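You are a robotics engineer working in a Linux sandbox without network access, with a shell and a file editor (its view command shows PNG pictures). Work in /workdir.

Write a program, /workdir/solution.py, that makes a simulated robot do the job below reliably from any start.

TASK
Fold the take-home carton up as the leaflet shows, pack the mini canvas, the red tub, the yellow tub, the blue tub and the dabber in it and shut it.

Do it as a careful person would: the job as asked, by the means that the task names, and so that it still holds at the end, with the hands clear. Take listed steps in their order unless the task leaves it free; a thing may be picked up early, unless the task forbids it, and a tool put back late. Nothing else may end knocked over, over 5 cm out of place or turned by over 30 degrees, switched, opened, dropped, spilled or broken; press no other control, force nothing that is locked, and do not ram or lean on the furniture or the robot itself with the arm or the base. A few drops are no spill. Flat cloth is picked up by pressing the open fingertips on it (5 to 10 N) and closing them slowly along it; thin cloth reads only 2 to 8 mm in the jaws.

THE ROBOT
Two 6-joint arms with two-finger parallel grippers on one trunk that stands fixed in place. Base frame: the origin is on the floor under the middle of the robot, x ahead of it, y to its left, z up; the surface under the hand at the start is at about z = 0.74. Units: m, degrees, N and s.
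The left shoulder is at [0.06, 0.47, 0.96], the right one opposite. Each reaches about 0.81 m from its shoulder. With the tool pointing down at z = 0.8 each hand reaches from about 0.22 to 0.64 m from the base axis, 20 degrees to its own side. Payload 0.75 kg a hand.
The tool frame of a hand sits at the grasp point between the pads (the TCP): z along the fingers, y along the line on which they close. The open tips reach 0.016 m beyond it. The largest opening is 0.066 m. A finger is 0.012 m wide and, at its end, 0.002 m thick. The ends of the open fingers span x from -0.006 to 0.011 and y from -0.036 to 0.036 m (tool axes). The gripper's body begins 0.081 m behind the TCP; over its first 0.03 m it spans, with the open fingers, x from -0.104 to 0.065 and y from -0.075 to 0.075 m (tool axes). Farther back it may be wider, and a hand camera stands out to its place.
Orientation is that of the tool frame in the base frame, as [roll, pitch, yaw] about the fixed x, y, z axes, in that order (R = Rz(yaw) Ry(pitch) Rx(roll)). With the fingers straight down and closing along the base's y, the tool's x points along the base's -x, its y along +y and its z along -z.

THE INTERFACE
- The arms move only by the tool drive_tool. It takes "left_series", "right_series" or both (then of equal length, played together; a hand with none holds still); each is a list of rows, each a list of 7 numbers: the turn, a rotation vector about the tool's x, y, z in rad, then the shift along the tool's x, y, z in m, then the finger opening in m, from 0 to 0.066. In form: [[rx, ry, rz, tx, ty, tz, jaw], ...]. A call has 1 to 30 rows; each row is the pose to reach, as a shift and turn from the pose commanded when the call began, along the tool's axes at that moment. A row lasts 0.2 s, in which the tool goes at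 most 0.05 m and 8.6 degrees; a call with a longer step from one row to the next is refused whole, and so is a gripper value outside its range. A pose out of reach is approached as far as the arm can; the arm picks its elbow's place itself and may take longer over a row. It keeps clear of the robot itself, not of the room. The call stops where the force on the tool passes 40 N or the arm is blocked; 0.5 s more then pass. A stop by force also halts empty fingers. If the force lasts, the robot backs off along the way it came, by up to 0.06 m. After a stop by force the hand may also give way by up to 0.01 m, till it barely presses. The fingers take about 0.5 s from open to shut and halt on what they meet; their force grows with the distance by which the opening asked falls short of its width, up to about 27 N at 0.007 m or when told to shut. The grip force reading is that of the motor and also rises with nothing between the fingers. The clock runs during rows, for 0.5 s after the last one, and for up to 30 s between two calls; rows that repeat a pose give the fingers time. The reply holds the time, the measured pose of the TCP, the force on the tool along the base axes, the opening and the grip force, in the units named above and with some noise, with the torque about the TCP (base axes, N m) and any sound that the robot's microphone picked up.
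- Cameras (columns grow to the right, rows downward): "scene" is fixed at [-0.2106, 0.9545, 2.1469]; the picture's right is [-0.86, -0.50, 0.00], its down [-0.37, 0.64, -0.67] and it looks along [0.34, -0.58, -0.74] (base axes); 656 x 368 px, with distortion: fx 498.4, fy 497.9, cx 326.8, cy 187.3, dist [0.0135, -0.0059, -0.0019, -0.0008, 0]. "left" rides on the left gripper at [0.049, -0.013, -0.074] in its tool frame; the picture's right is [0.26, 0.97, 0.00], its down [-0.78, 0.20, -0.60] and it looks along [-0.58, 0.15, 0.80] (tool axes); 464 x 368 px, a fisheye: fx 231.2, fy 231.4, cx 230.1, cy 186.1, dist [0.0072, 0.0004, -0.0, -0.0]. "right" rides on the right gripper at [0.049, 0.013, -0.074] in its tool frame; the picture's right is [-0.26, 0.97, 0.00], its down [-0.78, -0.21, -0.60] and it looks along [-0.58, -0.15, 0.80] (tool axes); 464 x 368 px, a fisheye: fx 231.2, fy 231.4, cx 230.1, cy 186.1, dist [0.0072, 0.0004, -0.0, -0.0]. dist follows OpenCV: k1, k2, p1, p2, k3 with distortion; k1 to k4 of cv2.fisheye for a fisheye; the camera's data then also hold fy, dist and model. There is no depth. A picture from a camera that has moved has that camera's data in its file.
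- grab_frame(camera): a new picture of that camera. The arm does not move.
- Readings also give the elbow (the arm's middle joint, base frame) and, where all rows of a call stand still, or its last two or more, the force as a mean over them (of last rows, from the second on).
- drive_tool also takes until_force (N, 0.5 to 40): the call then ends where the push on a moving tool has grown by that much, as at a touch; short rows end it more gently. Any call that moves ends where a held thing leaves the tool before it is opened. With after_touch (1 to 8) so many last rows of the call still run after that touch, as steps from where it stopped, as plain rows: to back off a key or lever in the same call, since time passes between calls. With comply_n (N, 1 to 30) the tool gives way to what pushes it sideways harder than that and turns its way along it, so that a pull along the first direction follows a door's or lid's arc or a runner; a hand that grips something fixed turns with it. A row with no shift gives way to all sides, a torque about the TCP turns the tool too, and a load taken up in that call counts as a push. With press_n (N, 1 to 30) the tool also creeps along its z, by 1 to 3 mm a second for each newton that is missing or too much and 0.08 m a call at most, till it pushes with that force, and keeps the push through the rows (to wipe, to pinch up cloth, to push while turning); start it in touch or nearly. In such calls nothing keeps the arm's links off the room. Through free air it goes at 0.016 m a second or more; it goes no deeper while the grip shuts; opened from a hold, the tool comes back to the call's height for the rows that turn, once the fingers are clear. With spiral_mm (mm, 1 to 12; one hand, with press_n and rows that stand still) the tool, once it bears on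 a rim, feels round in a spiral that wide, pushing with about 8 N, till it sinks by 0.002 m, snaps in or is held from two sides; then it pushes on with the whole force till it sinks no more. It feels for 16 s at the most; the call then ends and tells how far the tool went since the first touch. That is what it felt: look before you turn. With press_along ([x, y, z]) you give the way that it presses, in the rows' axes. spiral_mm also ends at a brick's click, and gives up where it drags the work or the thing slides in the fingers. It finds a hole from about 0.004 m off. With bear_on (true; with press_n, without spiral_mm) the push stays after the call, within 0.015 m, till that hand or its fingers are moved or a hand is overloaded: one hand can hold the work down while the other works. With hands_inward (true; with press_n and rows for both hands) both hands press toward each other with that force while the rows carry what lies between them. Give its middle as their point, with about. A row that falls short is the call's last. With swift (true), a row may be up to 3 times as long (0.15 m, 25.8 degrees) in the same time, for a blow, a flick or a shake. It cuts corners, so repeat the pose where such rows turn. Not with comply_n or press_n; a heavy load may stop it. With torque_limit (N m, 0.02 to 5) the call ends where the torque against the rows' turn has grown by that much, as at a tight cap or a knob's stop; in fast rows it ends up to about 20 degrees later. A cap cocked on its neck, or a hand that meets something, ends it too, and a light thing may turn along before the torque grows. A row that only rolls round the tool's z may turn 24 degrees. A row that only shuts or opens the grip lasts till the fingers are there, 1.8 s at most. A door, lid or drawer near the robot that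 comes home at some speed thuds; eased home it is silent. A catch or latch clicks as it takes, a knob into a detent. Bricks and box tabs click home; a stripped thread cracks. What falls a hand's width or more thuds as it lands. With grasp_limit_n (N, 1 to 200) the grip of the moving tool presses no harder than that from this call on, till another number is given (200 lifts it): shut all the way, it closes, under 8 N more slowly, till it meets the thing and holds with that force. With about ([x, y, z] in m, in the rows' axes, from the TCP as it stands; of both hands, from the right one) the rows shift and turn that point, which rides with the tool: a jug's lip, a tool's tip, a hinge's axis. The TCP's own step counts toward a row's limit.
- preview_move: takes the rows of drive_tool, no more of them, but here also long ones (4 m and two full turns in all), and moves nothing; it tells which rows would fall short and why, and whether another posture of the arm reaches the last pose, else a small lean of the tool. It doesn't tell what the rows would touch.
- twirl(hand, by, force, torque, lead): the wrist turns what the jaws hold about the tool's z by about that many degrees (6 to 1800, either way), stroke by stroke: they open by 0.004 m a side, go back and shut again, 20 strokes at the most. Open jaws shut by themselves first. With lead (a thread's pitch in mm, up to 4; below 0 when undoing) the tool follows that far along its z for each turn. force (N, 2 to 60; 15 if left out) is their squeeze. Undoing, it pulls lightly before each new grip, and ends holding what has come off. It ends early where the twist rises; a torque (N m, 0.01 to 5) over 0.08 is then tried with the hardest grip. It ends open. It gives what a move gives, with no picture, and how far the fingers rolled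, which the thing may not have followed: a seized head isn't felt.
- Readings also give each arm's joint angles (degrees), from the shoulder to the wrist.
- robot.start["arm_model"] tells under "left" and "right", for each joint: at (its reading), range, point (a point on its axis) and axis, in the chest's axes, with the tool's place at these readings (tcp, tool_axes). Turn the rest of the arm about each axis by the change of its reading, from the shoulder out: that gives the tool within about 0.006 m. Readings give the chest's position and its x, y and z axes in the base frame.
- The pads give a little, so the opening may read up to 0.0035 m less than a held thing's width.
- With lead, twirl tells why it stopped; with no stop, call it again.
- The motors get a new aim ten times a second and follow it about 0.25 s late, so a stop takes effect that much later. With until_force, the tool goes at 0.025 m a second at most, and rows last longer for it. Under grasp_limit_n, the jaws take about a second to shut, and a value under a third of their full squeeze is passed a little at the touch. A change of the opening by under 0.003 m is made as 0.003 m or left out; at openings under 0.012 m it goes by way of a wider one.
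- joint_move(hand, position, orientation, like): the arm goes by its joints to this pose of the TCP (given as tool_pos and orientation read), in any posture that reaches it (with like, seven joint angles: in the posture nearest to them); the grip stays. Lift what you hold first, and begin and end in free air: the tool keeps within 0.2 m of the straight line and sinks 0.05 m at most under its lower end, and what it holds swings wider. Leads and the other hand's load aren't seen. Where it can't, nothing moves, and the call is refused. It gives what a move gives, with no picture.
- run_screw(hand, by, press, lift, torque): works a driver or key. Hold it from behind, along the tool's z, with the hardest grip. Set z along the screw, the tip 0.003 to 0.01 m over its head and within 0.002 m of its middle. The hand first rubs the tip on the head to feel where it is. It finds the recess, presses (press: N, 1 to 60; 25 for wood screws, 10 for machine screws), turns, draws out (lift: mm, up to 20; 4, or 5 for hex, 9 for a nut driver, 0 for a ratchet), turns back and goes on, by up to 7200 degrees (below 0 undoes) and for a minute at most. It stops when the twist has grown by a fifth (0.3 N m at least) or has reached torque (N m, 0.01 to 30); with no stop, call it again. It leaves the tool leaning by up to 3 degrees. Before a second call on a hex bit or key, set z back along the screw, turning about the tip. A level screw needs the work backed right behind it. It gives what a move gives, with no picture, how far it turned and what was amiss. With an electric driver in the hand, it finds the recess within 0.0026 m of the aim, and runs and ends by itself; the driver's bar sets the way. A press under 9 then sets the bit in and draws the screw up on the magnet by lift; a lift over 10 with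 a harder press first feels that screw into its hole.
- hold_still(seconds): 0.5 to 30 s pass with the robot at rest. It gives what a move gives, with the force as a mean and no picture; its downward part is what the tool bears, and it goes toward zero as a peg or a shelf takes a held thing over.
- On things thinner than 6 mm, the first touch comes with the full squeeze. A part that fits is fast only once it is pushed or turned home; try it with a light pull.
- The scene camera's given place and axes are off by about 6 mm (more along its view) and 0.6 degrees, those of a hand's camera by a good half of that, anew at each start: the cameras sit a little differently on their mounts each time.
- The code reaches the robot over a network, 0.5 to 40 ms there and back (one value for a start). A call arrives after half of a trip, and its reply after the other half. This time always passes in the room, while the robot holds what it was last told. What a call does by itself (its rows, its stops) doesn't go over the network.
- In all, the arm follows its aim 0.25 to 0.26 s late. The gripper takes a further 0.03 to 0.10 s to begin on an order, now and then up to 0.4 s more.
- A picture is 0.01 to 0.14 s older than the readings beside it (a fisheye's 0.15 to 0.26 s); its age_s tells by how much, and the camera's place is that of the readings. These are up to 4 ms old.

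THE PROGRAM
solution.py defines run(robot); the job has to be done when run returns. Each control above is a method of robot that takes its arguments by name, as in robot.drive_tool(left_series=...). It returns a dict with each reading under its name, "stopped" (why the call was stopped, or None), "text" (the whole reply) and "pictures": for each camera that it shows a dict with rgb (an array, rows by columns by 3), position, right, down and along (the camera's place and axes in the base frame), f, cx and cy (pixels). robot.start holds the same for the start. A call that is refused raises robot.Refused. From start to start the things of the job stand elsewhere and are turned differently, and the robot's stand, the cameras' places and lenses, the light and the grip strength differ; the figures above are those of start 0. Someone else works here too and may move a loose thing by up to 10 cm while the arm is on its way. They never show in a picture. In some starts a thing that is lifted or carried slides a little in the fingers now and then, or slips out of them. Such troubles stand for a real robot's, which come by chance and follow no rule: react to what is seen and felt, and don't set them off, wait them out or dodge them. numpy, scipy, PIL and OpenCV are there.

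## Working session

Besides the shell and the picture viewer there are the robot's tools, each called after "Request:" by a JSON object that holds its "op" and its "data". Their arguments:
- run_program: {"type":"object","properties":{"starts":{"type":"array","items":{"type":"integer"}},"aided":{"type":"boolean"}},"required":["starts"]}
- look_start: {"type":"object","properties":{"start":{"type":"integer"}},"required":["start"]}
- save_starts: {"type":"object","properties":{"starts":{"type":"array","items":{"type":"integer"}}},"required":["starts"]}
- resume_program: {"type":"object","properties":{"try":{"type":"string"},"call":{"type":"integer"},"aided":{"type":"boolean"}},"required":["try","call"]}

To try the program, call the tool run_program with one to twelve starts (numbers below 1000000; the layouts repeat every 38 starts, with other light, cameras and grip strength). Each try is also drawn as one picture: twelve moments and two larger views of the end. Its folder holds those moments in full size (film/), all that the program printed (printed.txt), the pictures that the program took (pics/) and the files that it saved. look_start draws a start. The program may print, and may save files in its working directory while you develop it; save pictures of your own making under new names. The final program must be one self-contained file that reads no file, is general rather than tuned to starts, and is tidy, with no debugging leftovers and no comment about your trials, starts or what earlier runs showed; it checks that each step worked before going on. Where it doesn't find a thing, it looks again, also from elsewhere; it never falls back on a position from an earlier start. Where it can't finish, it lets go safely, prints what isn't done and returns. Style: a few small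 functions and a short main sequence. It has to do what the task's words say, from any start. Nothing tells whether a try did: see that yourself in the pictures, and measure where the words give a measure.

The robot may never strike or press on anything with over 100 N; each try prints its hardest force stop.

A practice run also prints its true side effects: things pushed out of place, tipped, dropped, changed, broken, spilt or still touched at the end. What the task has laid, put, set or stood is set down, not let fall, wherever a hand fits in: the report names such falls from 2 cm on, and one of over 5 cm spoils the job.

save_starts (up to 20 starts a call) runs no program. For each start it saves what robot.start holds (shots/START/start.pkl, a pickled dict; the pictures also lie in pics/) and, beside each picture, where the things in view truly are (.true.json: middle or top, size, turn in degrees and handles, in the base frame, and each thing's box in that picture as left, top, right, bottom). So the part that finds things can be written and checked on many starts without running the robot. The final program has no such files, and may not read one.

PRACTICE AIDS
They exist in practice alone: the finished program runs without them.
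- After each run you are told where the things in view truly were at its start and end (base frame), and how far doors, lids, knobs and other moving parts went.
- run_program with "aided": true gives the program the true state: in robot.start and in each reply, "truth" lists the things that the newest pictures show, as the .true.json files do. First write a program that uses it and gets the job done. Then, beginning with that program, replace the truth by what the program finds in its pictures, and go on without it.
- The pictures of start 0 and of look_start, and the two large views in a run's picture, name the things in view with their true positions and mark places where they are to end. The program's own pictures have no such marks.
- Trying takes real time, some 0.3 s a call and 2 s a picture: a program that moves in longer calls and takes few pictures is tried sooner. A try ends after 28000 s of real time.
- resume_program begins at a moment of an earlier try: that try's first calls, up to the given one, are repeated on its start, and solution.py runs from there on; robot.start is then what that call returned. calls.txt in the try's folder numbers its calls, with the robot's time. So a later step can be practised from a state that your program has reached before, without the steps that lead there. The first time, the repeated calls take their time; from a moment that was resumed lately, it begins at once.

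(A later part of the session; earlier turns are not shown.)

```bash
cd /workdir && ls && cat b.sh r.sh f.sh && wc -l dev/*.py && cat dev/act4.py
```

```text
__pycache__
b.sh
dev
f.sh
pics
r.sh
runs
scratch
shots
sim
solution.py
start0
#!/bin/bash
cd /workdir/dev; cat geo1.py cam0.py model0.py kin0.py track0.py rig1.py lab1.py "$@" > ../solution.py; echo 'OPT={}' >> ../solution.py; python3 -m py_compile ../solution.py
#!/bin/bash
# r.sh try call files...
T=$1; N=$2; shift 2; /workdir/b.sh "$@"
python3 - <<PY
import pickle,glob
S=pickle.load(open(sorted(glob.glob('/workdir/runs/$T*'))[-1]+'/states.pkl','rb'))
open('/workdir/solution.py','a').write('\nRESUME=($N,%r)\n'%S[$N])
PY
#!/bin/bash
grep -v -e '^ see' -e '^  *[lr]:' -e '^ *$' -e ' lay t' -e 'back t' "$@" | cut -c1-165
   169 dev/act1.py
   219 dev/act2.py
   213 dev/act3.py
   240 dev/act4.py
    32 dev/cam0.py
    66 dev/core0.py
    24 dev/e1.py
    21 dev/e2.py
    15 dev/e3.py
    23 dev/e4.py
    18 dev/e5.py
    26 dev/e6.py
    21 dev/e7.py
    26 dev/e8.py
    24 dev/e9.py
     9 dev/f1.py
     2 dev/f2.py
     5 dev/f3.py
     6 dev/f4.py
     6 dev/f5.py
     4 dev/f6.py
    35 dev/f7.py
     4 dev/f8.py
    29 dev/g1.py
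    54 dev/g2.py
    22 dev/g3.py
    52 dev/g4.py
    25 dev/g5.py
    20 dev/geo1.py
    25 dev/kin0.py
   127 dev/lab0.py
    92 dev/lab1.py
    50 dev/model0.py
    43 dev/p1.py
    36 dev/p2.py
    36 dev/p3.py
    58 dev/p4.py
   143 dev/rig1.py
   141 dev/track0.py
  2161 total
BULK = np.array([(0, y, -92, 23) for y in (-56, -28, 0, 28, 56)] + [(-76, 0, -120, 33), (-35, 0, -120, 33), (42, -10, -88, 24), (42, 10, -88, 24), (0, 0, -160, 36), (0, 0, -200, 40)]) / 1000
CREASE_STIFFNESS = 3.5
PARK = {h: pose(aim(-Z, Y), [0.33, 0.33 * k, 0.93]) for h, k in (('left', 1), ('right', -1))}
STILL = np.zeros(3)
SPAN = dict(side=48.5, front=48.2, top=6.8, inner=44.6, back=48., lid=183.2, wing=40.6, flap=38.7)

def other(h): return HANDS[h == 'left']
def raised(T, mm): return pose(T[:3, :3], T[:3, 3] + Z * mm / 1000)
def rest_after(angle): return 0.6 * (angle - 14)
def moment(angle, rest=0.): return CREASE_STIFFNESS * max(0, angle - max(rest, rest_after(angle)))

def reach_of(rig, name):
    """The length in mm and the slope of the line from a crease to the free edge that it carries."""
    angles = rig.belief.angles(); chain = ['front', 'top', 'inner']
    chain = chain[chain.index(name):] if name in chain else [name]
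    end = sum(SPAN[n.rstrip('LR')] * np.exp(1j * np.radians(a)) for n, a in zip(chain, np.cumsum([angles[n] for n in chain])))
    return abs(end), np.angle(end, deg=True)

def comfort(h, T):
    """How many degrees the arm has left to its nearest limit at this pose."""
    q = solve(h, T)[0]
    return min(70 - q[1], (q[2] - 25) / 2, q[4] - 12, 126 - q[4], (175 - abs(q[3])) / 2, (175 - abs(q[5])) / 2)

def balls(h, T):
    """Spheres (centre, radius) that cover a gripper and its forearm."""
    elbow, wrist = chain(h, solve(h, T)[0])[1][2:4]
    return np.vstack([apply(T, BULK[:, :3]), np.linspace(elbow, wrist, 6)[:-1]]), np.r_[BULK[:, 3], [0.04] * 5]

def room(h, T, panels=(), beside=()):
    """The least distance in mm from an arm to the table, the robot's stand, the carton and the other arm."""
    c, r = balls(h, T); gaps = [c[:, 2] - TABLE_Z, np.hypot(np.clip(c[:, 0] - 0.175, 0, 1), np.clip(c[:, 2] - 0.825, 0, 1))]
    for F, (m, k) in zip(panels, HULLS):
        p = apply(inv(F), c); gaps.append(np.hypot(np.clip((p[:, :2] @ m.T - k).max(1), 0, None), p[:, 2]))
    gaps += [(np.linalg.norm(c[:, None] - c2, axis=2) - r2).min(1) - 0.015 for c2, r2 in beside]
    return 1000 * (np.min(gaps, 0) - r).min()

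class Stance:
    """A hand astride a crease. Places are in mm: x outward from the crease, y along it, z up from the parent panel."""
    yaw = 0.
    def __init__(s, rig, hand, name, along, lean, tilt, side):
        s.rig, s.hand, s.name, s.along, s.lean, s.tilt, s.side = rig, hand, name, along, lean, tilt, side
    def locate(s, panels=None):
        parent, point, axis, _ = PANELS[s.name]; out = np.cross(Z, axis)
        F = (s.rig.belief.frames() if panels is None else panels)[NAMES.index(parent)]
        s.frame = F @ pose(np.column_stack([out, np.cross(Z, out), Z]), point + abs(axis) * s.along / 1000 + Z * CARD / 2)
        return s
    def axes(s, tilt=0.): return rot(Z, -np.clip(s.lean, -s.yaw, s.yaw)) @ rot(Y, -s.tilt - tilt) @ rot(X, s.lean) @ aim(-Z, s.side * X)
    def row(s, finger, x, z, gap, tilt=0., push=STILL, y=0., jaw=None):
        """Puts the inner (-1) or outer (1) fingertip at a place; tilt leans the wrist inward."""
        R = s.axes(tilt); corner = TIP + [-0.0049 * np.clip(R[2, 0] * 12, -1, 1), finger * s.side * gap / 2000, 0]
        return s.frame @ pose(R, np.array([x, y, z]) / 1000 - R @ corner), max(0, gap if jaw is None else jaw) / 1000, s.frame[:3, :3] @ push
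    def bulge(s, finger, toward, depth, tilt=0.):
        """How far the finger's last stretch stands out from its tip in a direction."""
        R = s.axes(tilt); foot = 3.7 - 4.9 * np.clip(R[2, 0] * 12, -1, 1)
        hull = [(x - foot, finger * s.side * y, -d) for d in (0, depth) for x in (-1.2 - .346 * d, 8.6 + .209 * d) for y in (.092 * d, 2.2 + .406 * d)]
        return (hull @ R.T @ toward).max()
    def look(s, tag=''):
        s.rig.see(s.hand, tag); s.locate(); return reach_of(s.rig, s.name)[1]
    def approach(s, row, height=40):
        s.rig.travel({s.hand: raised(row[0], height)}, {s.hand: row[1]})
    def enter(s, row):
        s.rig.drive({s.hand: [row]}); s.rig.settle({s.hand: row[0]}, 0.002, 1)

def some(rows, n=6): return [rows[k][0] for k in np.unique(np.linspace(0, len(rows) - 1, n).round().astype(int))]

def choose(rig, name, path, hand, alongs, tilts=(0,), leans=(-30, -18, -8, 8, 18, 30), beside=(), cost=0.12):
    """The stance in which this path leaves the arm the most play; earlier tilts and places are preferred."""
    panels = rig.belief.frames(); best = -np.inf, None; beside = [balls(other(hand), T) for T in beside]
    for along, tilt, lean, side in itertools.product(alongs, tilts, leans, (1, -1)):
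        stance = Stance(rig, hand, name, along, lean, tilt, side).locate(panels); poses = some(path(stance))
        price = cost * abs(lean) + min(2, 20 * cost) * tilts.index(tilt) + abs(along - alongs[0]) / 20 + abs(solve(hand, poses[0])[0] - rig.arm[hand].q).max() / 100
        score = min(15, *(comfort(hand, T) for T in poses)) - price
        if score > best[0]: score = min(score, *(room(hand, T, panels, beside) / 2 - price for T in poses))
        if score > best[0]: best = score, stance
    st = best[1]; print(f' stance {name} {st.hand} along {st.along} lean {st.lean} tilt {st.tilt} side {st.side} score {best[0]:.1f}') #dev
    return best[1]

def rim(length, angle):
    """The outer corner of a flap's free edge."""
    return np.array([length * cosd(angle) + 1.4 * sind(angle), length * sind(angle) - 1.4 - 1.4 * cosd(angle)])

def pair(rig, name, path, hand, alongs, inside, hold=None, offset=0, **ranges):
    """Stances for the working hand and for the one that holds the carton down in line with its push."""
    def holding(along, beside):
        return choose(rig, hold or name, lambda st: [st.row(1, -inside, 0, 0)], other(hand), [along + offset + k for k in (0, -20, 20, -40, 40)],
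                      (0, 15, -15, 30, -30, 42, -42), (-42, -30, -15, 0, 15, 30, 42), beside, 0.03)
    worker = choose(rig, name, path, hand, alongs, beside=[holding(alongs[0], ()).row(1, -inside, 0, 0)[0]], **ranges)
    return worker, Holder(holding(worker.along, some(path(worker))), inside)

class Holder:
    """One hand's fingertips, pressing the carton down on the table."""
    def __init__(s, stance, inside):
        s.stance, s.rig, s.hand, s.inside, s.force = stance, stance.rig, stance.hand, inside, 2.
        s.stance.approach(s.row(), 70); s.stance.look('hold')
        s.rig.drive({s.hand: [s.row(35), s.row(8), s.row(0, s.force)]}, grasp_limit_n=200)
        for _ in range(3):
            more = np.clip(0.6 * (26 - np.linalg.norm(s.rig.arm[s.hand].force)), -3, min(6, 15 - s.force))
            if abs(more) < 1.5: break
            s.force += more; s.rig.drive({s.hand: [s.row(0, s.force)]})
        print(f'  holds {s.force:.1f} reads {s.rig.arm[s.hand].force.round(0)}') #dev
    def row(s, height=0., force=0., push=STILL): return s.stance.row(1, -s.inside, height, 0)[:2] + (-force * Z - 0.55 * push * [1, 1, 0],)
    def lift(s): s.rig.drive({s.hand: [s.row(0, 2), s.row(10), s.row(70)]})
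    def work(s, rows, every=99, tag='', **options):
        """Drives the other hand under load, a few rows at a time, and braces the carton against it."""
        hand = other(s.hand); arm = s.rig.arm[hand]
        every = min(every, OPT.get('every', 99)) #dev
        for k in range(0, len(rows), every):
            if k: arm.catch_up(0.7, 3)
            ok = s.rig.drive({hand: rows[k:k + every], s.hand: [s.row(0, s.force, r[2]) for r in rows[k:k + every]]}, **options)
            if OPT.get('log'): s.rig.snap(hand); s.rig.state(tag, hand, s.hand) #dev
            if not ok: break
        arm.trim[:] = 0
        return ok

def lay_path(st, length, start, top, overlap=11, gap=45):
    """The outer finger takes a raised flap by its edge, over the top and down."""
    def at(angle, load=1., back=0.):
        tilt = -st.tilt * np.clip((angle - 60) / 40, 0, 1)
        if angle < 90:
            x, edge = rim(length, angle); z = max(edge - overlap, -1.3); x += (edge - z) * np.tan(np.radians(st.tilt + tilt - 5))
        else: x, z = rim(length - overlap, angle)
        across = load * moment(angle, start) / np.interp(angle, [70, 100], [length, length - overlap])
        down = load * np.interp(angle, [25, 60, 90, 130, 160], [4, 2, 0.5, 1, 0])
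        return st.row(1, x + back, z, gap, tilt, np.array([-across * sind(angle) - down * cosd(angle), 0, across * cosd(angle) - down * sind(angle)]))
    return [at(start, 0, 8), at(start)] + [at(a) for a in np.linspace(start, top, int((top - start) / 10) + 2)]

def scoop_row(st, length, start, angle, inward=0., down=0., back=0., lift=0.):
    """The outer fingertip against a flap's cut edge, as far below it as when it stood on the table."""
    floor = rim(length, max(0, start))[1] + 2.8; x, z = rim(length, max(0, angle))
    return st.row(1, x + back - floor * .2, z - floor + lift, 62, push=np.array([-inward, 0, -down]))

def scoop(rig, name, hand, alongs, inside, hold=None, firm=6.5, enough=13):
    """Pushes on a flap's cut edge and takes it up by friction, till it stays open far enough for a finger."""
    length, start = reach_of(rig, name); arm = rig.arm[hand]
    st, holder = pair(rig, name, lambda s: [scoop_row(s, length, 0, a) for a in (0, 45)], hand, alongs, inside, hold, tilts=(-7,), leans=(-25, -16, -8, 0, 8, 16, 25), cost=0.3)
    at = lambda *a, **k: scoop_row(st, length, start, *a, **k)
    st.approach(at(start, back=5, lift=5)); start = st.look('scoop'); firm0 = firm
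    for attempt in range(8):
        if start > enough: break
        press, st.yaw, firm = rig.pick((3, 9), (0, 6), (firm0 * .75, firm0 * 1.15)) #dev
        st.enter(at(start, back=5, lift=5)); start = st.look('low'); st.enter(at(start, back=4, lift=4)); push = firm + 2
        holder.work([at(start, 0, 1, 3), at(start, 0, 2, -1), at(start, push, 2), at(start, push, 2)])
        if start < 2:
            push += np.clip(firm - arm.grip, -2, 5); holder.work([at(start, push, press)] * 2)
        g0 = arm.grip #dev
        holder.work([at(start + a, push) for a in (1.5, 3, 5, 7, 9, 12, 15, 18, 22)]); g1 = arm.grip
        if arm.grip > 0.8 or firm < 4: holder.work([at(start + a, push * k) for a, k in ((27, 1), (33, .9), (39, .8), (45, .7))])
        holder.work([at(start + 30, 0, 0, 4), at(start + 20, 0, 0, 14, 3)]); before, start = start, st.look('scooped')
        t = rig.truth['carton']; print(f'SCOOP {st.name} lean {st.lean} yaw {st.yaw} N{press} firm {firm:.1f} F{push:.0f} g{g0} {g1} {before:.1f} -> {start:.1f}', t['centre'][:2], t['yaw']) #dev
    holder.lift()

def lay(rig, name, hand, alongs, top, inside, offset, hold=None):
    """Folds a raised flap right over, so that it springs back to about upright."""
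    path = lambda s: lay_path(s, *reach_of(rig, name), top); length = reach_of(rig, name)[0]
    st, holder = pair(rig, name, path, hand, alongs, inside, hold, offset, tilts=(-20, -10, 0))
    st.approach(path(st)[0]); st.look('lay'); st.enter(path(st)[0]); holder.work(path(st)[1:], 5, 'lay')
    holder.work([st.row(1, -15, length * .7, 45, -st.tilt), st.row(1, 0, length + 20, 45, -st.tilt)]); st.look('laid')
    rig.state('laid', st.hand) #dev
    holder.lift()

def slide(rig, target):
    """Both hands press lightly on the flat blank and carry it over the table."""
    spots = {'left': 190, 'right': -70}
    st = {h: choose(rig, 'sideL', lambda s: [s.row(1, -91, 0, 0)], h, [v], (0, 15, -15), (-42, -30, -15, 15, 30, 42), cost=0.03) for h, v in spots.items()}
    def rows(height, force=0., move=np.eye(4)): return {h: (move @ s.row(1, -91, height, 0)[0], 0, -force * Z) for h, s in st.items()}
    def drive(*steps): return rig.drive({h: [k[h] for k in steps] for h in HANDS}, step=0.01, turn=2.5)
    rig.travel({h: r[0] for h, r in rows(50).items()}, dict.fromkeys(HANDS, 0))
    for s in st.values(): s.look('slide')
    rig.drive({h: [rows(8)[h], rows(0, 8)[h]] for h in HANDS}, grasp_limit_n=200)
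    rig.snap('left'); rig.state('pressed', 'left'); rig.state('pressed', 'right') #dev
    move = target @ inv(rig.belief.carton())
    for k in range(2):
        drive(rows(0, 8, move))
        rig.snap('left'); rig.state('slid', 'left'); rig.state('slid', 'right') #dev
        for h in HANDS: rig.arm[h].catch_up(1, 4)
    for h in HANDS: rig.arm[h].trim[:] = 0
    rig.drive({h: [rows(5, 0, move)[h], rows(50, 0, move)[h]] for h in HANDS})
    rig.snap('left'); rig.state('slid', 'left') #dev

def ear_path(st, end, wall, start, height=24):
    """The inner finger walks an ear round its crease, then the jaws press it flat on the side wall."""
    up, out, on = np.array([cosd(wall), 0, sind(wall)]), np.array([sind(wall), 0, -cosd(wall)]), end * Y
    def at(angle, load=1., gap=None, lift=0.):
        radius = np.interp(angle, [0, 70, 130], [47, 39, 37]); face = cosd(angle) * out + sind(angle) * on
        p = (height + lift) * up + radius * (cosd(angle) * on - sind(angle) * out) + face * (1.4 + st.bulge(-1, -face, 44 - height))
        force = -load * moment(angle, start) / radius * (face if angle < 95 else on * 1.3)
        return st.row(-1, p[0], p[2] - 1.4, gap or min(66, 4 - p @ out + np.interp(angle, [70, 110], [15, 0])), push=force, y=p[1])
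    p = height * up - 5 * out; shut = st.row(-1, p[0], p[2] - 1.4, 7, y=-31 * end, jaw=0)
    around = [at(a) for a in np.linspace(start, 135, int((135 - start) / 13) + 2)]
    return [at(start - 14, 0, 12)] + around, [shut, shut], [at(135, .7), at(110, .3), at(80, 0), at(75, 0, lift=40)]

def fold_ear(rig, name, hand):
    side = 'side' + name[-1]; along = 93.3 * (1 if name[0] == 'b' else -1); end = np.sign(along) * (1 if name[-1] == 'R' else -1)
    path = lambda s: ear_path(s, end, rig.belief.angles()[side], rig.belief.angles()[name])
    st, holder = pair(rig, side, lambda s: sum(path(s)[:2], []), hand, [along], 60, offset=-1.4 * along, tilts=(-15, -8, 0))
    st.approach(path(st)[0][0]); st.look('ear'); around, pinch, back = path(st); st.enter(around[0])
    holder.work(around[1:], 6, name) and holder.work(pinch, tag='pinch', grasp_limit_n=14)
    holder.work(back, tag='back'); st.look('eared')
    rig.state('eared', st.hand) #dev
    holder.lift()
    return rig.belief.angles()[name]

def lip_row(st, finger, wall, lip, overlap, tilt, gap=0., push=(0, 0), back=0.):
    """A fingertip on the outside of the front wall's lip; with the inner one, the outer one is by gap behind the wall."""
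    way = lambda a: np.exp(1j * np.radians(a)); face = 90 + tilt + (-5 if finger > 0 else 22)
    edge = SPAN['front'] * way(wall) + SPAN['top'] * way(wall + lip / 2) + (SPAN['inner'] - 1.4j) * way(wall + lip)
    p = edge - min(overlap, (edge.imag + 1.4) / sind(face)) * way(max(wall + lip, face)) + back
    if finger < 0: gap += (1.4 + (p * way(-wall)).imag) / sind(wall - tilt)
    return st.row(finger, p.real, p.imag - 1.4, gap, tilt, np.array([push[0], 0, push[1]]))

def hoist_path(st, wall, lip):
    """The outer finger takes the lip's edge up and over, which raises the front wall and curls the lip."""
    def at(t, load=1., back=0.):
        w, l = np.interp(t, [0, 1, 1.3], [wall, 72, 75]), np.interp(t, [0, 1, 1.3], [lip, max(lip, 55), 90])
        return lip_row(st, 1, w, l, np.interp(t, [.3, 1], [12, 22]), -25, 60, load * np.array([np.interp(t, [0, 1.3], [-1, -3]), np.interp(t, [0, .4, 1.3], [-1, .5, -1.5])]), back)
    return [at(0, 0, 8)] + [at(t) for t in np.linspace(0, 1.3, 13)], [at(1, .3), lip_row(st, 1, 45, 42, 8, -25, 60), lip_row(st, 1, 33, 36, -15, -25, 60, back=5)]

def roll_path(st, wall, lip):
    """The inner finger turns the lip over, the outer one stands the wall up, and the inner one rolls the lip down inside."""
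    over = [lip_row(st, -1, w, l, 22, -38, 22, (-f, -f / 2), back) for w, l, f, back in
            ((wall, lip, 0, 12), (wall, lip, 0, 0), (wall / 2 + 28, lip / 2 + 35, 1, 0), (56, 70, 2, 0), (62, 85, 2.5, 0), (66, 100, 3, 0), (68, 112, 3, 0))]
    down = [lip_row(st, -1, w, l, np.interp(l, [110, 170], [20, 18]), np.interp(l, [100, 170], [-38, 0]), 0, (np.interp(l, [100, 170], [-4, -8]), np.interp(l, [90, 140], [-2, -6])))
            for w, l in ((68, 112), (78, 108), (86, 104), (90, 110), (90, 125), (90, 140), (90, 155), (90, 170))]
    shut = st.row(-1, -8, 23, 9.5, push=-9 * X, jaw=0)
    return over, down, [shut, shut], [st.row(-1, -18, 25, 30), st.row(-1, -18, 75, 30)]

def front_angles(rig):
    angles = rig.belief.angles(); return angles['front'], angles['top'] + angles['inner']

def roll_front(rig, hand):
    st, holder = pair(rig, 'front', lambda s: hoist_path(s, 0, 10)[0] + sum(roll_path(s, 45, 40), []), hand, [0], 135, leans=(-18, -8, 0, 8))
    if front_angles(rig)[0] < 25:
        st.approach(hoist_path(st, *front_angles(rig))[0][0]); st.look('front'); up, back = hoist_path(st, *front_angles(rig)); st.enter(up[0])
        holder.work(up[1:], 4, 'hoist'); holder.work(back, tag='back'); st.look('hoisted')
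    up, over, pinch, back = roll_path(st, *front_angles(rig))
    st.enter((raised(up[0][0], 35), *up[0][1:])); st.enter(up[0])
    holder.work(up[1:], 3, 'up') and holder.work(over, 2, 'over') and holder.work(pinch, tag='pinch', grasp_limit_n=16)
    holder.work(back, tag='back'); st.look('rolled')
    rig.state('rolled', st.hand) #dev
    holder.lift()
```

```bash
cd /workdir && cat dev/g5.py dev/lab1.py dev/rig1.py
```

```text
def main(g):
    A=lambda n:g.belief.angles()[n]
    def need(n,lo):
        g.aid(); assert A(n)>lo,(n,A(n)); mark(g,n)
        if OPT.get('upto')==n and lo>20: raise KeyboardInterrupt
    try:
        if not hasattr(g,'begun'):
            g.begun=1; g.swing(PARK)
            if not OPT.get('fixed'): slide(g,pose(np.eye(3),[*OPT.get('to',(.39,-.075)),TABLE_Z])); need('lid',-5)
        for n,hand in (('sideR','right'),('sideL','right')):
            if A(n)<13: scoop(g,n,hand,[-20,-40,-60,0],115); need(n,10)
            for _ in range(2):
                if A(n)<66: lay(g,n,hand,[-40,-60],140,91,80); need(n,40)
        for n,hand in (('fearL','right'),('fearR','right'),('bearL','left'),('bearR','left')):
            OPT['log']=1
            if A(n)<60: fold_ear(g,n,hand); need(n,70)
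        OPT['log']=0
        if reach_of(g,'top')[1]<2.5: scoop(g,'top','right',[0,-50,50],135,'front',2.5,2.5); need('top',-5)
        OPT['log']=1
        if A('front')<80: roll_front(g,'right'); need('front',80)
        OPT['log']=0
        for n,alongs,inside in (('wingR',[215,235],110),('wingL',[215,235],110),('flap',[0,-30,30],150)):
            if A(n)<13: scoop(g,n,'left',alongs,inside); need(n,10)
            if A(n)<60: lay(g,n,'left',[270,285] if n!='flap' else alongs,165,86 if n!='flap' else inside,-90 if n!='flap' else 0); need(n,60)
    except KeyboardInterrupt: pass
import builtins, pickle
np.set_printoptions(suppress=True,linewidth=200)
SIM=globals().get('SIM')
if not SIM:
    _LOG=open('log.txt','w')
    def print(*a): builtins.print(*a,file=_LOG); _LOG.flush()
NICE={'left side':'sideL','right side':'sideR','left front ear':'fearL','right front ear':'fearR','left back ear':'bearL','right back ear':'bearR','front wall':'front','wall top':'top','inner wall':'inner','back wall':'back','lid':'lid','lid flap':'flap','left lid wing':'wingL','right lid wing':'wingR'}
class Lab(Rig):
    def __init__(s,robot):
        s.truth={}; s.log=[]; s.moves=[]; s.fresh=set(); super().__init__(robot); s.note(robot.start)
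        t=s.truth['carton']; s.belief=Belief(pose(rot(Z,t['yaw']),[*t['centre'][:2],TABLE_Z])); s.aid()
    def note(s,r):
        if r.get('truth'): s.fresh=set()
        for t in r.get('truth') or []:
            n=t['name'].replace('take-home ','').replace('carton ',''); n=NICE.get(n,n); s.truth[n]=t; s.fresh.add(n)
    def take(s,r):
        super().take(r); s.note(r)
        extra=[l for l in r['text'].split('\n') if l and not l.startswith(('left_','right_','clock','chest','stops so far','left joints','right joints'))]
        if extra or r['stopped']:
            m=' '.join(extra or [r['stopped']]).replace(', approached as far as the arm can','').replace('(the readings are from after the stop)','').replace('the commanded pose is now the measured one','')[:150]; key=''.join(c for c in m if c.isalpha())
            if key!=s.__dict__.get('moan'): print('   !!',s.robot.n,m)
            s.moan=key
    def aid(s,sd=1.):
        """Takes the carton's place and angles from the truth."""
        B=s.belief
        if 'carton' in s.fresh:
            t=s.truth['carton']; B.C0=pose(rot(Z,t['yaw']),[*t['centre'][:2],TABLE_Z]); k=np.radians(t['tilt']+.15)
            for i,d in enumerate([k,k,.006,.0005,.0005,k*.08]): B.reset(i,0,d)
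        for n in HINGES:
            if n in s.fresh: B.expect(n,s.truth[n]['now'],sd)
    def see(s,h,tag='',aid=True):
        if aid and not SIM: s.note(s.robot.grab_frame(camera=h)) if False else None
        if aid: s.aid()
        before=pickle.dumps(s.belief); pic,share,found=s.look(h); a=s.arm[h]
        if aid and found>.5: pass
        if not SIM: s.log.append(dict(tag=tag,cam=h,pic=pic,read=a.read,q=a.q,mount=s.mount[h],truth={n:s.truth[n] for n in s.fresh},belief=before,n=s.robot.n)); pickle.dump(s.log,open('log.pkl','wb'))
        J=Belief.arm_jacobian(h,a.q); e=J@s.belief.x[Belief.ARM[h]]
        msg=f' see {h} {tag} {found:.2f} err {np.degrees(e[:3]).round(1)} {(e[3:]*1000).round(1)}'
        if SIM: msg+=f' off by {((apply(inv(s.belief.carton())@s.tool(h),TIP)-apply(inv(SIM.body("base"))@SIM.body(h),TIP))*1000).round(1)}'
        print(msg)
    def pick(s,*opts):
        s.rng=s.__dict__.get('rng') or np.random.default_rng(int(s.mount['left'][0,3]*1e7)); return [o[s.rng.integers(len(o))] for o in opts]
    def snap(s,cam,tag=''):
        r=s.robot.grab_frame(camera=cam); s.note(r)
        if not SIM: s.log.append(dict(tag=tag,cam=cam,pic=r['pictures'][cam])); pickle.dump(s.log,open('log.pkl','wb'))
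    def state(s,tag,*hands,view=None):
        t=s.truth['carton']; C=pose(rot(Z,t['yaw']),[*t['centre'][:2],TABLE_Z]); out=f"#{s.robot.n} {tag} t={s.last['clock']:.1f}"
        said=s.__dict__.setdefault('said',{})
        for h in hands:
            a=s.arm[h]
            if h!=hands[0]: out+=f' | hold {np.linalg.norm(a.force):.0f}'; continue
            out+=f" | {h[0]} {(apply(inv(C)@s.tool(h),TIP)*1000).round(0)} e{(C[:3,:3].T@(a.read-a.goal)[:3,3]*1000).round(0)} F{(C[:3,:3].T@a.force).round(0)} gap {a.gap*1000:.1f}/{a.grip:.0f}"
        out+=' | '+' '.join(f"{n}={s.truth[n]['now']:.0f}" for n in HINGES if n in s.fresh and abs(s.truth[n]['now']-said.get(n,0))>1.6)+f" | {t['centre']} {t['yaw']} {t['tilt']}"
        said.update({n:s.truth[n]['now'] for n in HINGES if n in s.fresh and abs(s.truth[n]['now']-said.get(n,0))>1.6})
        print(out.replace('. ',' ').replace('.]',']').replace('  ',' ').replace('[ ','['))
        if SIM:
            print('      ',' '.join(w for w in SIM.touch().split() if not (len(hands)>1 and w.startswith(hands[1][0]+':') and ('>base' in w or '>lid' in w))),*[f'q{h[0]}{s.arm[h].q.round(0).astype(int).tolist()}' for h in hands if abs(s.arm[h].q[4])<15 or s.arm[h].q[1]>64 or abs(s.arm[h].q[[3,5]]).max()>165],SIM.hits or ''); SIM.hits={}
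            if view is not False: SIM.view(**{**VIEW,**OPT.get('view',{}),**(view or {})},tag=tag)
VIEW=dict(az=-100,el=15,width=.45)
class Counted:
    """Counts calls and keeps the rig's state before each, for resuming."""
    def __init__(s,robot,n=0): s._r=robot; s.n=n; s.start=robot.start; s.Refused=robot.Refused; s.rig=None; s.states={}
    def keep(s):
        if s.rig: s.states[s.n]=pickle.dumps(_plain(s.rig))
    def save(s): pickle.dump(s.states,open('states.pkl','wb'))
    def __getattr__(s,name):
        def call(**kw):
            s.n+=1; return getattr(s._r,name)(**kw)
        return call
def _plain(g):
    d={k:v for k,v in g.__dict__.items() if k not in('robot','log','arm','belief','last')}
    d['last']={k:v for k,v in g.last.items() if k!='pictures'}; d['arm']={h:a.__dict__ for h,a in g.arm.items()}
    d['belief']={k:v for k,v in g.belief.__dict__.items() if k not in('debug','fit')}
    return d
Belief.__reduce__=lambda s:(dict,([(k,v) for k,v in s.__dict__.items() if k not in('debug','fit')],))
def _revive(cls,d): o=cls.__new__(cls); o.__dict__.update(d); return o
def mark(g,tag):
    g.robot.keep(); print(f'== mark {g.robot.n} {tag}')
    if not SIM: g.robot.save()
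def run(robot):
    st=globals().get('RESUME'); r=Counted(robot,st[0] if st else 0)
    if st and st[1]:
        d=pickle.loads(st[1]); g=_revive(Lab,d); g.arm={h:_revive(Arm,a) for h,a in d['arm'].items()}; g.belief=_revive(Belief,d['belief']); g.robot=r; g.log=[]
    elif st:
        g=Lab.__new__(Lab); g.truth={}; g.log=[]; g.fresh=set(); g.robot=r; g.arm={h:Arm(h,robot.start) for h in HANDS}; g.last=robot.start; g.mount={h:np.array(m) for h,m in st[2].items()}
        g.note(r.grab_frame(camera='scene')); g.belief=Belief(np.eye(4)); g.aid()
    else: g=Lab(r)
    r.rig=g
    try: main(g)
    except Exception:
        import traceback; print(traceback.format_exc())
    mark(g,'end'); return g
def finger_outline(gap):
    pts, tan = [], []
    for s in (-1, 1):
        d = np.linspace(2, 50, 20); pts.append(np.c_[-1.18 - .346 * d, s * (gap * 500 + .03 + .092 * d), 16 - d]); tan.append(np.tile([-.346 * s, .092, -s], (20, 1)))
        k = np.linspace(.2, .8, 6); pts.append(np.c_[-1.18 + 9.75 * k, s * (gap * 500 + .03) + 0 * k, 16 + 0 * k]); tan.append(np.tile([-s, 0, 0], (6, 1)))
        d = np.linspace(2, 35, 20); pts.append(np.c_[8.57 + .209 * d, s * (gap * 500 + 2.2 + .406 * d), 16 - d]); tan.append(np.tile([-.209 * s, -.406, s], (20, 1)))
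    return np.vstack(pts) / 1000, np.vstack(tan)
def fit_mount(c, M0, gap):
    p, t3 = finger_outline(gap); x = np.zeros(6); prior = np.array([.0035] * 3 + [.005] * 3)
    M = lambda x: pose(Rot.from_rotvec(x[3:]).as_matrix() @ M0[:3, :3], M0[:3, 3] + x[:3])
    for W in [25, 15, 8, 4, 3, 2]:
        uv = c.project(p, M(x)); t = c.project(p + t3 * 1e-4, M(x)) - uv; t /= np.linalg.norm(t, axis=1)[:, None]; n = -np.c_[t[:, 1], -t[:, 0]]
        g = cv2.GaussianBlur(np.minimum(c.rgb.max(2), 255 if W < 5 else 110).astype(np.float32), (0, 0), 0.7)
        s = np.arange(-W - 1, W + 1.01, .5); q = (uv[:, None] + n[:, None] * s[None, :, None]).astype(np.float32)
        pr = cv2.remap(g, q[..., 0], q[..., 1], cv2.INTER_LINEAR); e0 = np.clip(pr[:, 2:] - pr[:, :-2], 0, None); e = e0 * (pr[:, 1:-1] < 170); s = s[1:-1]
        j = (e * np.exp(-.5 * (s / W) ** 2)).argmax(1); w = (e0 * (abs(np.arange(len(s)) - j[:, None]) <= 3)) ** 2
        tgt = uv + n * ((w * s).sum(1) / (w.sum(1) + 1e-9))[:, None]; ok = e.max(1) > 5
        f = lambda x: ((c.project(p, M(x)) - tgt) * n).sum(1)
        for _ in range(6):
            r = f(x); J = np.stack([(f(x + 1e-5 * e) - r) / 1e-5 for e in np.eye(6)], 1)
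            sg = max(.5, W / 4); w = ok / (1 + (r / sg) ** 2) / sg ** 2
            x = x - np.linalg.solve(J.T @ (J * w[:, None]) + np.diag(prior ** -2), J.T @ (w * r) + x / prior ** 2)
    return M(x)

STIFFNESS = np.radians([58, 175, 150, 60, 37, 10])
FRICTION = np.array([.2, .85, .5, .6, .35, .75])
SAG = np.array([0, -.25, .1, 0, 0, 0])
OPEN = 0.066

def between(A, B, t):
    return turned(A, turn_between(A, B) * t, (B - A)[:3, 3] * t)

class Arm:
    """One arm's readings and commands."""
    def __init__(s, name, reply):
        s.name = name; s.take(reply)
        s.jaw = OPEN; s.restart()
    def take(s, r):
        h = s.name
        s.read = pose(Rot.from_euler('xyz', r[h + '_orientation'], degrees=True).as_matrix(), r[h + '_tool_pos'])
        s.q = joints_of(h, r); s.force = np.array(r[h + '_wrist_force']); s.gap = r[h + '_finger_gap']; s.grip = r[h + '_grasp_force']
    def restart(s):
        s.command = s.goal = s.read; s.aimed = s.q; s.slack = np.zeros(6); s.trim = np.zeros(6); s.push = np.zeros(3)
    def catch_up(s, share=1., most=2):
        """Adds to the next commands what the arm has fallen short by."""
        J = Belief.arm_jacobian(s.name, s.q)[:, :6] * np.array([.1, .1, .1, 1, 1, 1])[:, None]
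        short = np.degrees(np.linalg.solve(J.T @ J + 1e-4 * np.eye(6), J.T @ np.r_[.1 * turn_between(s.read, s.goal), (s.goal - s.read)[:3, 3]]))
        s.trim += np.clip(share * short, -most, most); s.aimed = s.aimed - short
    def order(s, T, push):
        """The pose to command so that the soft arm comes to T while it pushes with this force."""
        q = solve(s.name, T, s.aimed)[0]
        s.slack = np.clip(s.slack + (q - s.aimed) / 0.3, -1, 1); s.aimed = q; s.goal = T; s.push = push
        J = Belief.arm_jacobian(s.name, q)[:, :6]
        e = J @ np.radians(s.slack * FRICTION + SAG + s.trim + J[3:].T @ push / STIFFNESS)
        return turned(T, e[:3], e[3:])

class Rig:
    def __init__(s, robot):
        s.robot = robot; s.arm = {h: Arm(h, robot.start) for h in HANDS}; s.last = robot.start; s.belief = None
        s.mount = {}
        for h, a in s.arm.items():
            cam = Cam(robot.start['pictures'][h]); s.mount[h] = fit_mount(cam, inv(a.read) @ cam.T, a.gap)
    def take(s, reply):
        s.last = reply
        for h, a in s.arm.items():
            q, F = a.q, a.force; a.take(reply); moved = abs(a.q - q).max(); load = np.linalg.norm(a.force - F) * (moved > 0.15)
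            sd = np.radians(abs(a.q - q) * .006 + np.array([.05, .05, .07, .2, .2, .2]) * (min(moved / 3, 1) + load / 15))
            if s.belief: s.belief.loosen(Belief.ARM[h], [*sd, *[min(moved, 30) * 2e-5] * 3])
    def tool(s, h): return s.belief.true_tool(h, s.arm[h].read, s.arm[h].q)
    def wanted(s, h): return s.belief.true_tool(h, s.arm[h].goal, s.arm[h].aimed)
    def as_read(s, h, T, like):
        return s.belief.true_tool(h, T, solve(h, T, like)[0], sign=-1)
    def drive(s, plans, step=0.03, turn=7., **options):
        """plans: for each hand a list of (true pose, opening, push), of equal lengths; passes through them in even rows."""
        knots = {h: [(s.arm[h].goal, s.arm[h].jaw, s.arm[h].push)] + [(s.as_read(h, T, s.arm[h].aimed), j, np.array(f, float)) for T, j, f in P] for h, P in plans.items()}
        rows = {h: [] for h in plans}
        for k in range(len(next(iter(plans.values())))):
            ends = {h: P[k:k + 2] for h, P in knots.items()}
            n = max(max(np.linalg.norm((b[0] - a[0])[:3, 3]) / step, np.degrees(np.linalg.norm(turn_between(a[0], b[0]))) / turn) for a, b in ends.values())
            n = max(1, int(np.ceil(n)))
            for t in np.arange(1, n + 1) / n:
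                for h, (a, b) in ends.items():
                    rows[h].append((s.arm[h].order(between(a[0], b[0], t), a[2] + (b[2] - a[2]) * t), a[1] + (b[1] - a[1]) * t))
        return s.send(rows, **options)
    def send(s, rows, **options):
        limit = 3 if options.get('swift') else 1; even = {h: [] for h in rows}
        for k in range(len(next(iter(rows.values())))):
            ends = {h: (r[k - 1][0] if k else s.arm[h].command, *r[k]) for h, r in rows.items()}
            n = int(max(max(np.linalg.norm((b - a)[:3, 3]) / .049, np.linalg.norm(turn_between(a, b)) / .148) for a, b, _ in ends.values()) / limit) + 1
            for h, (a, b, jaw) in ends.items(): even[h] += [(between(a, b, (i + 1) / n), jaw) for i in range(n)]
        for k in range(0, len(next(iter(even.values()))), 30):
            series = {}
            for h, r in even.items():
                a = s.arm[h]; local = [(inv(a.command) @ T, jaw) for T, jaw in r[k:k + 30]]
                series[h + '_series'] = [[float(v) for v in (*Rot.from_matrix(D[:3, :3]).as_rotvec(), *D[:3, 3], np.clip(jaw, 0, OPEN))] for D, jaw in local]
                a.command, a.jaw = r[k:k + 30][-1]
            s.take(s.robot.drive_tool(**series, **options))
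            if s.last['stopped']:
                for h, a in s.arm.items():
                    if h in rows or np.linalg.norm(a.force) < 12 < np.linalg.norm(a.push): a.restart()
                return False
        return True
    def travel(s, goals, jaws=None, height=0.83):
        """Up, across and down through free air."""
        for h in HANDS:
            near = h not in goals and any(room(h, s.wanted(h), [], [balls(k, T)]) < 25 for k, T in goals.items())
            if near and not s.arm[h].push.any(): goals = {**goals, h: PARK[h]}
        def above(T): return raised(T, max(0, height - apply(T, TIP)[2]) * 1000)
        starts = {h: s.wanted(h) for h in goals}
        far = any(np.linalg.norm((T - starts[h])[:2, 3]) > 0.02 or np.linalg.norm(turn_between(T, starts[h])) > 0.6 for h, T in goals.items())
        s.swing(*([{h: above(T) for h, T in starts.items()}, {h: above(T) for h, T in goals.items()}] if far else []), goals, jaws=jaws)
    def go(s, h, T=None, jaw=None, push=(0, 0, 0), **options):
        return s.drive({h: [(s.wanted(h) if T is None else T, s.arm[h].jaw if jaw is None else jaw, push)]}, **options)
    def swing(s, *stops, jaws=None):
        """Quick moves through free air, turning as the joints would."""
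        plans = {h: [] for h in stops[0]}; last = {h: s.wanted(h) for h in plans}
        for k, goals in enumerate(stops):
            ends = {h: (last[h], T, solve(h, last[h])[0], solve(h, T)[0]) for h, T in goals.items()}; last = goals
            n = int(np.ceil(max(max(abs(q1 - q0).max() / 18, np.linalg.norm((B - A)[:3, 3]) / .07, np.linalg.norm(turn_between(A, B)) / .3) for A, B, q0, q1 in ends.values()) - 0.05))
            for h, (A, B, q0, q1) in ends.items():
                s.arm[h].trim[:] = 0; jaw = (jaws or {}).get(h, s.arm[h].jaw) if k or len(stops) == 1 else s.arm[h].jaw
                plans[h] += [(pose((chain(h, q0 + (q1 - q0) * t)[0] if t < 1 else B)[:3, :3], (A + (B - A) * t)[:3, 3]), jaw, (0, 0, 0)) for t in np.arange(1, n + 1) / max(n, 1)]
        return not any(plans.values()) or s.drive(plans, step=.1, turn=22, swift=True)
    def settle(s, goals, within=0.001, tries=2):
        """Brings hands that are in free air exactly to these poses."""
        for _ in range(tries):
            plans = {}
            for h, T in goals.items():
                a = s.arm[h]; now = s.tool(h)
                if np.linalg.norm(apply(T, TIP) - apply(now, TIP)) < within and np.linalg.norm(turn_between(now, T)) < 15 * within: continue
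                a.catch_up(); plans[h] = [(T, a.jaw, a.push)]
            if not plans: return
            s.drive(plans)
    def look(s, h):
        time.sleep(0.25)
        reply = s.robot.grab_frame(camera=h); pic = reply['pictures'][h]; a = s.arm[h]
        if h + '_tool_pos' in reply: s.take(reply)
        share, found = s.belief.update(pic, h, a.read, a.q, s.mount[h])
        if found > 0.5: s.belief.accept()
        return pic, share, found

TIP = np.array([0.0037, 0, 0.016])
def tip(side=0, gap=0.): return TIP + [0, side * gap / 2, 0]
```

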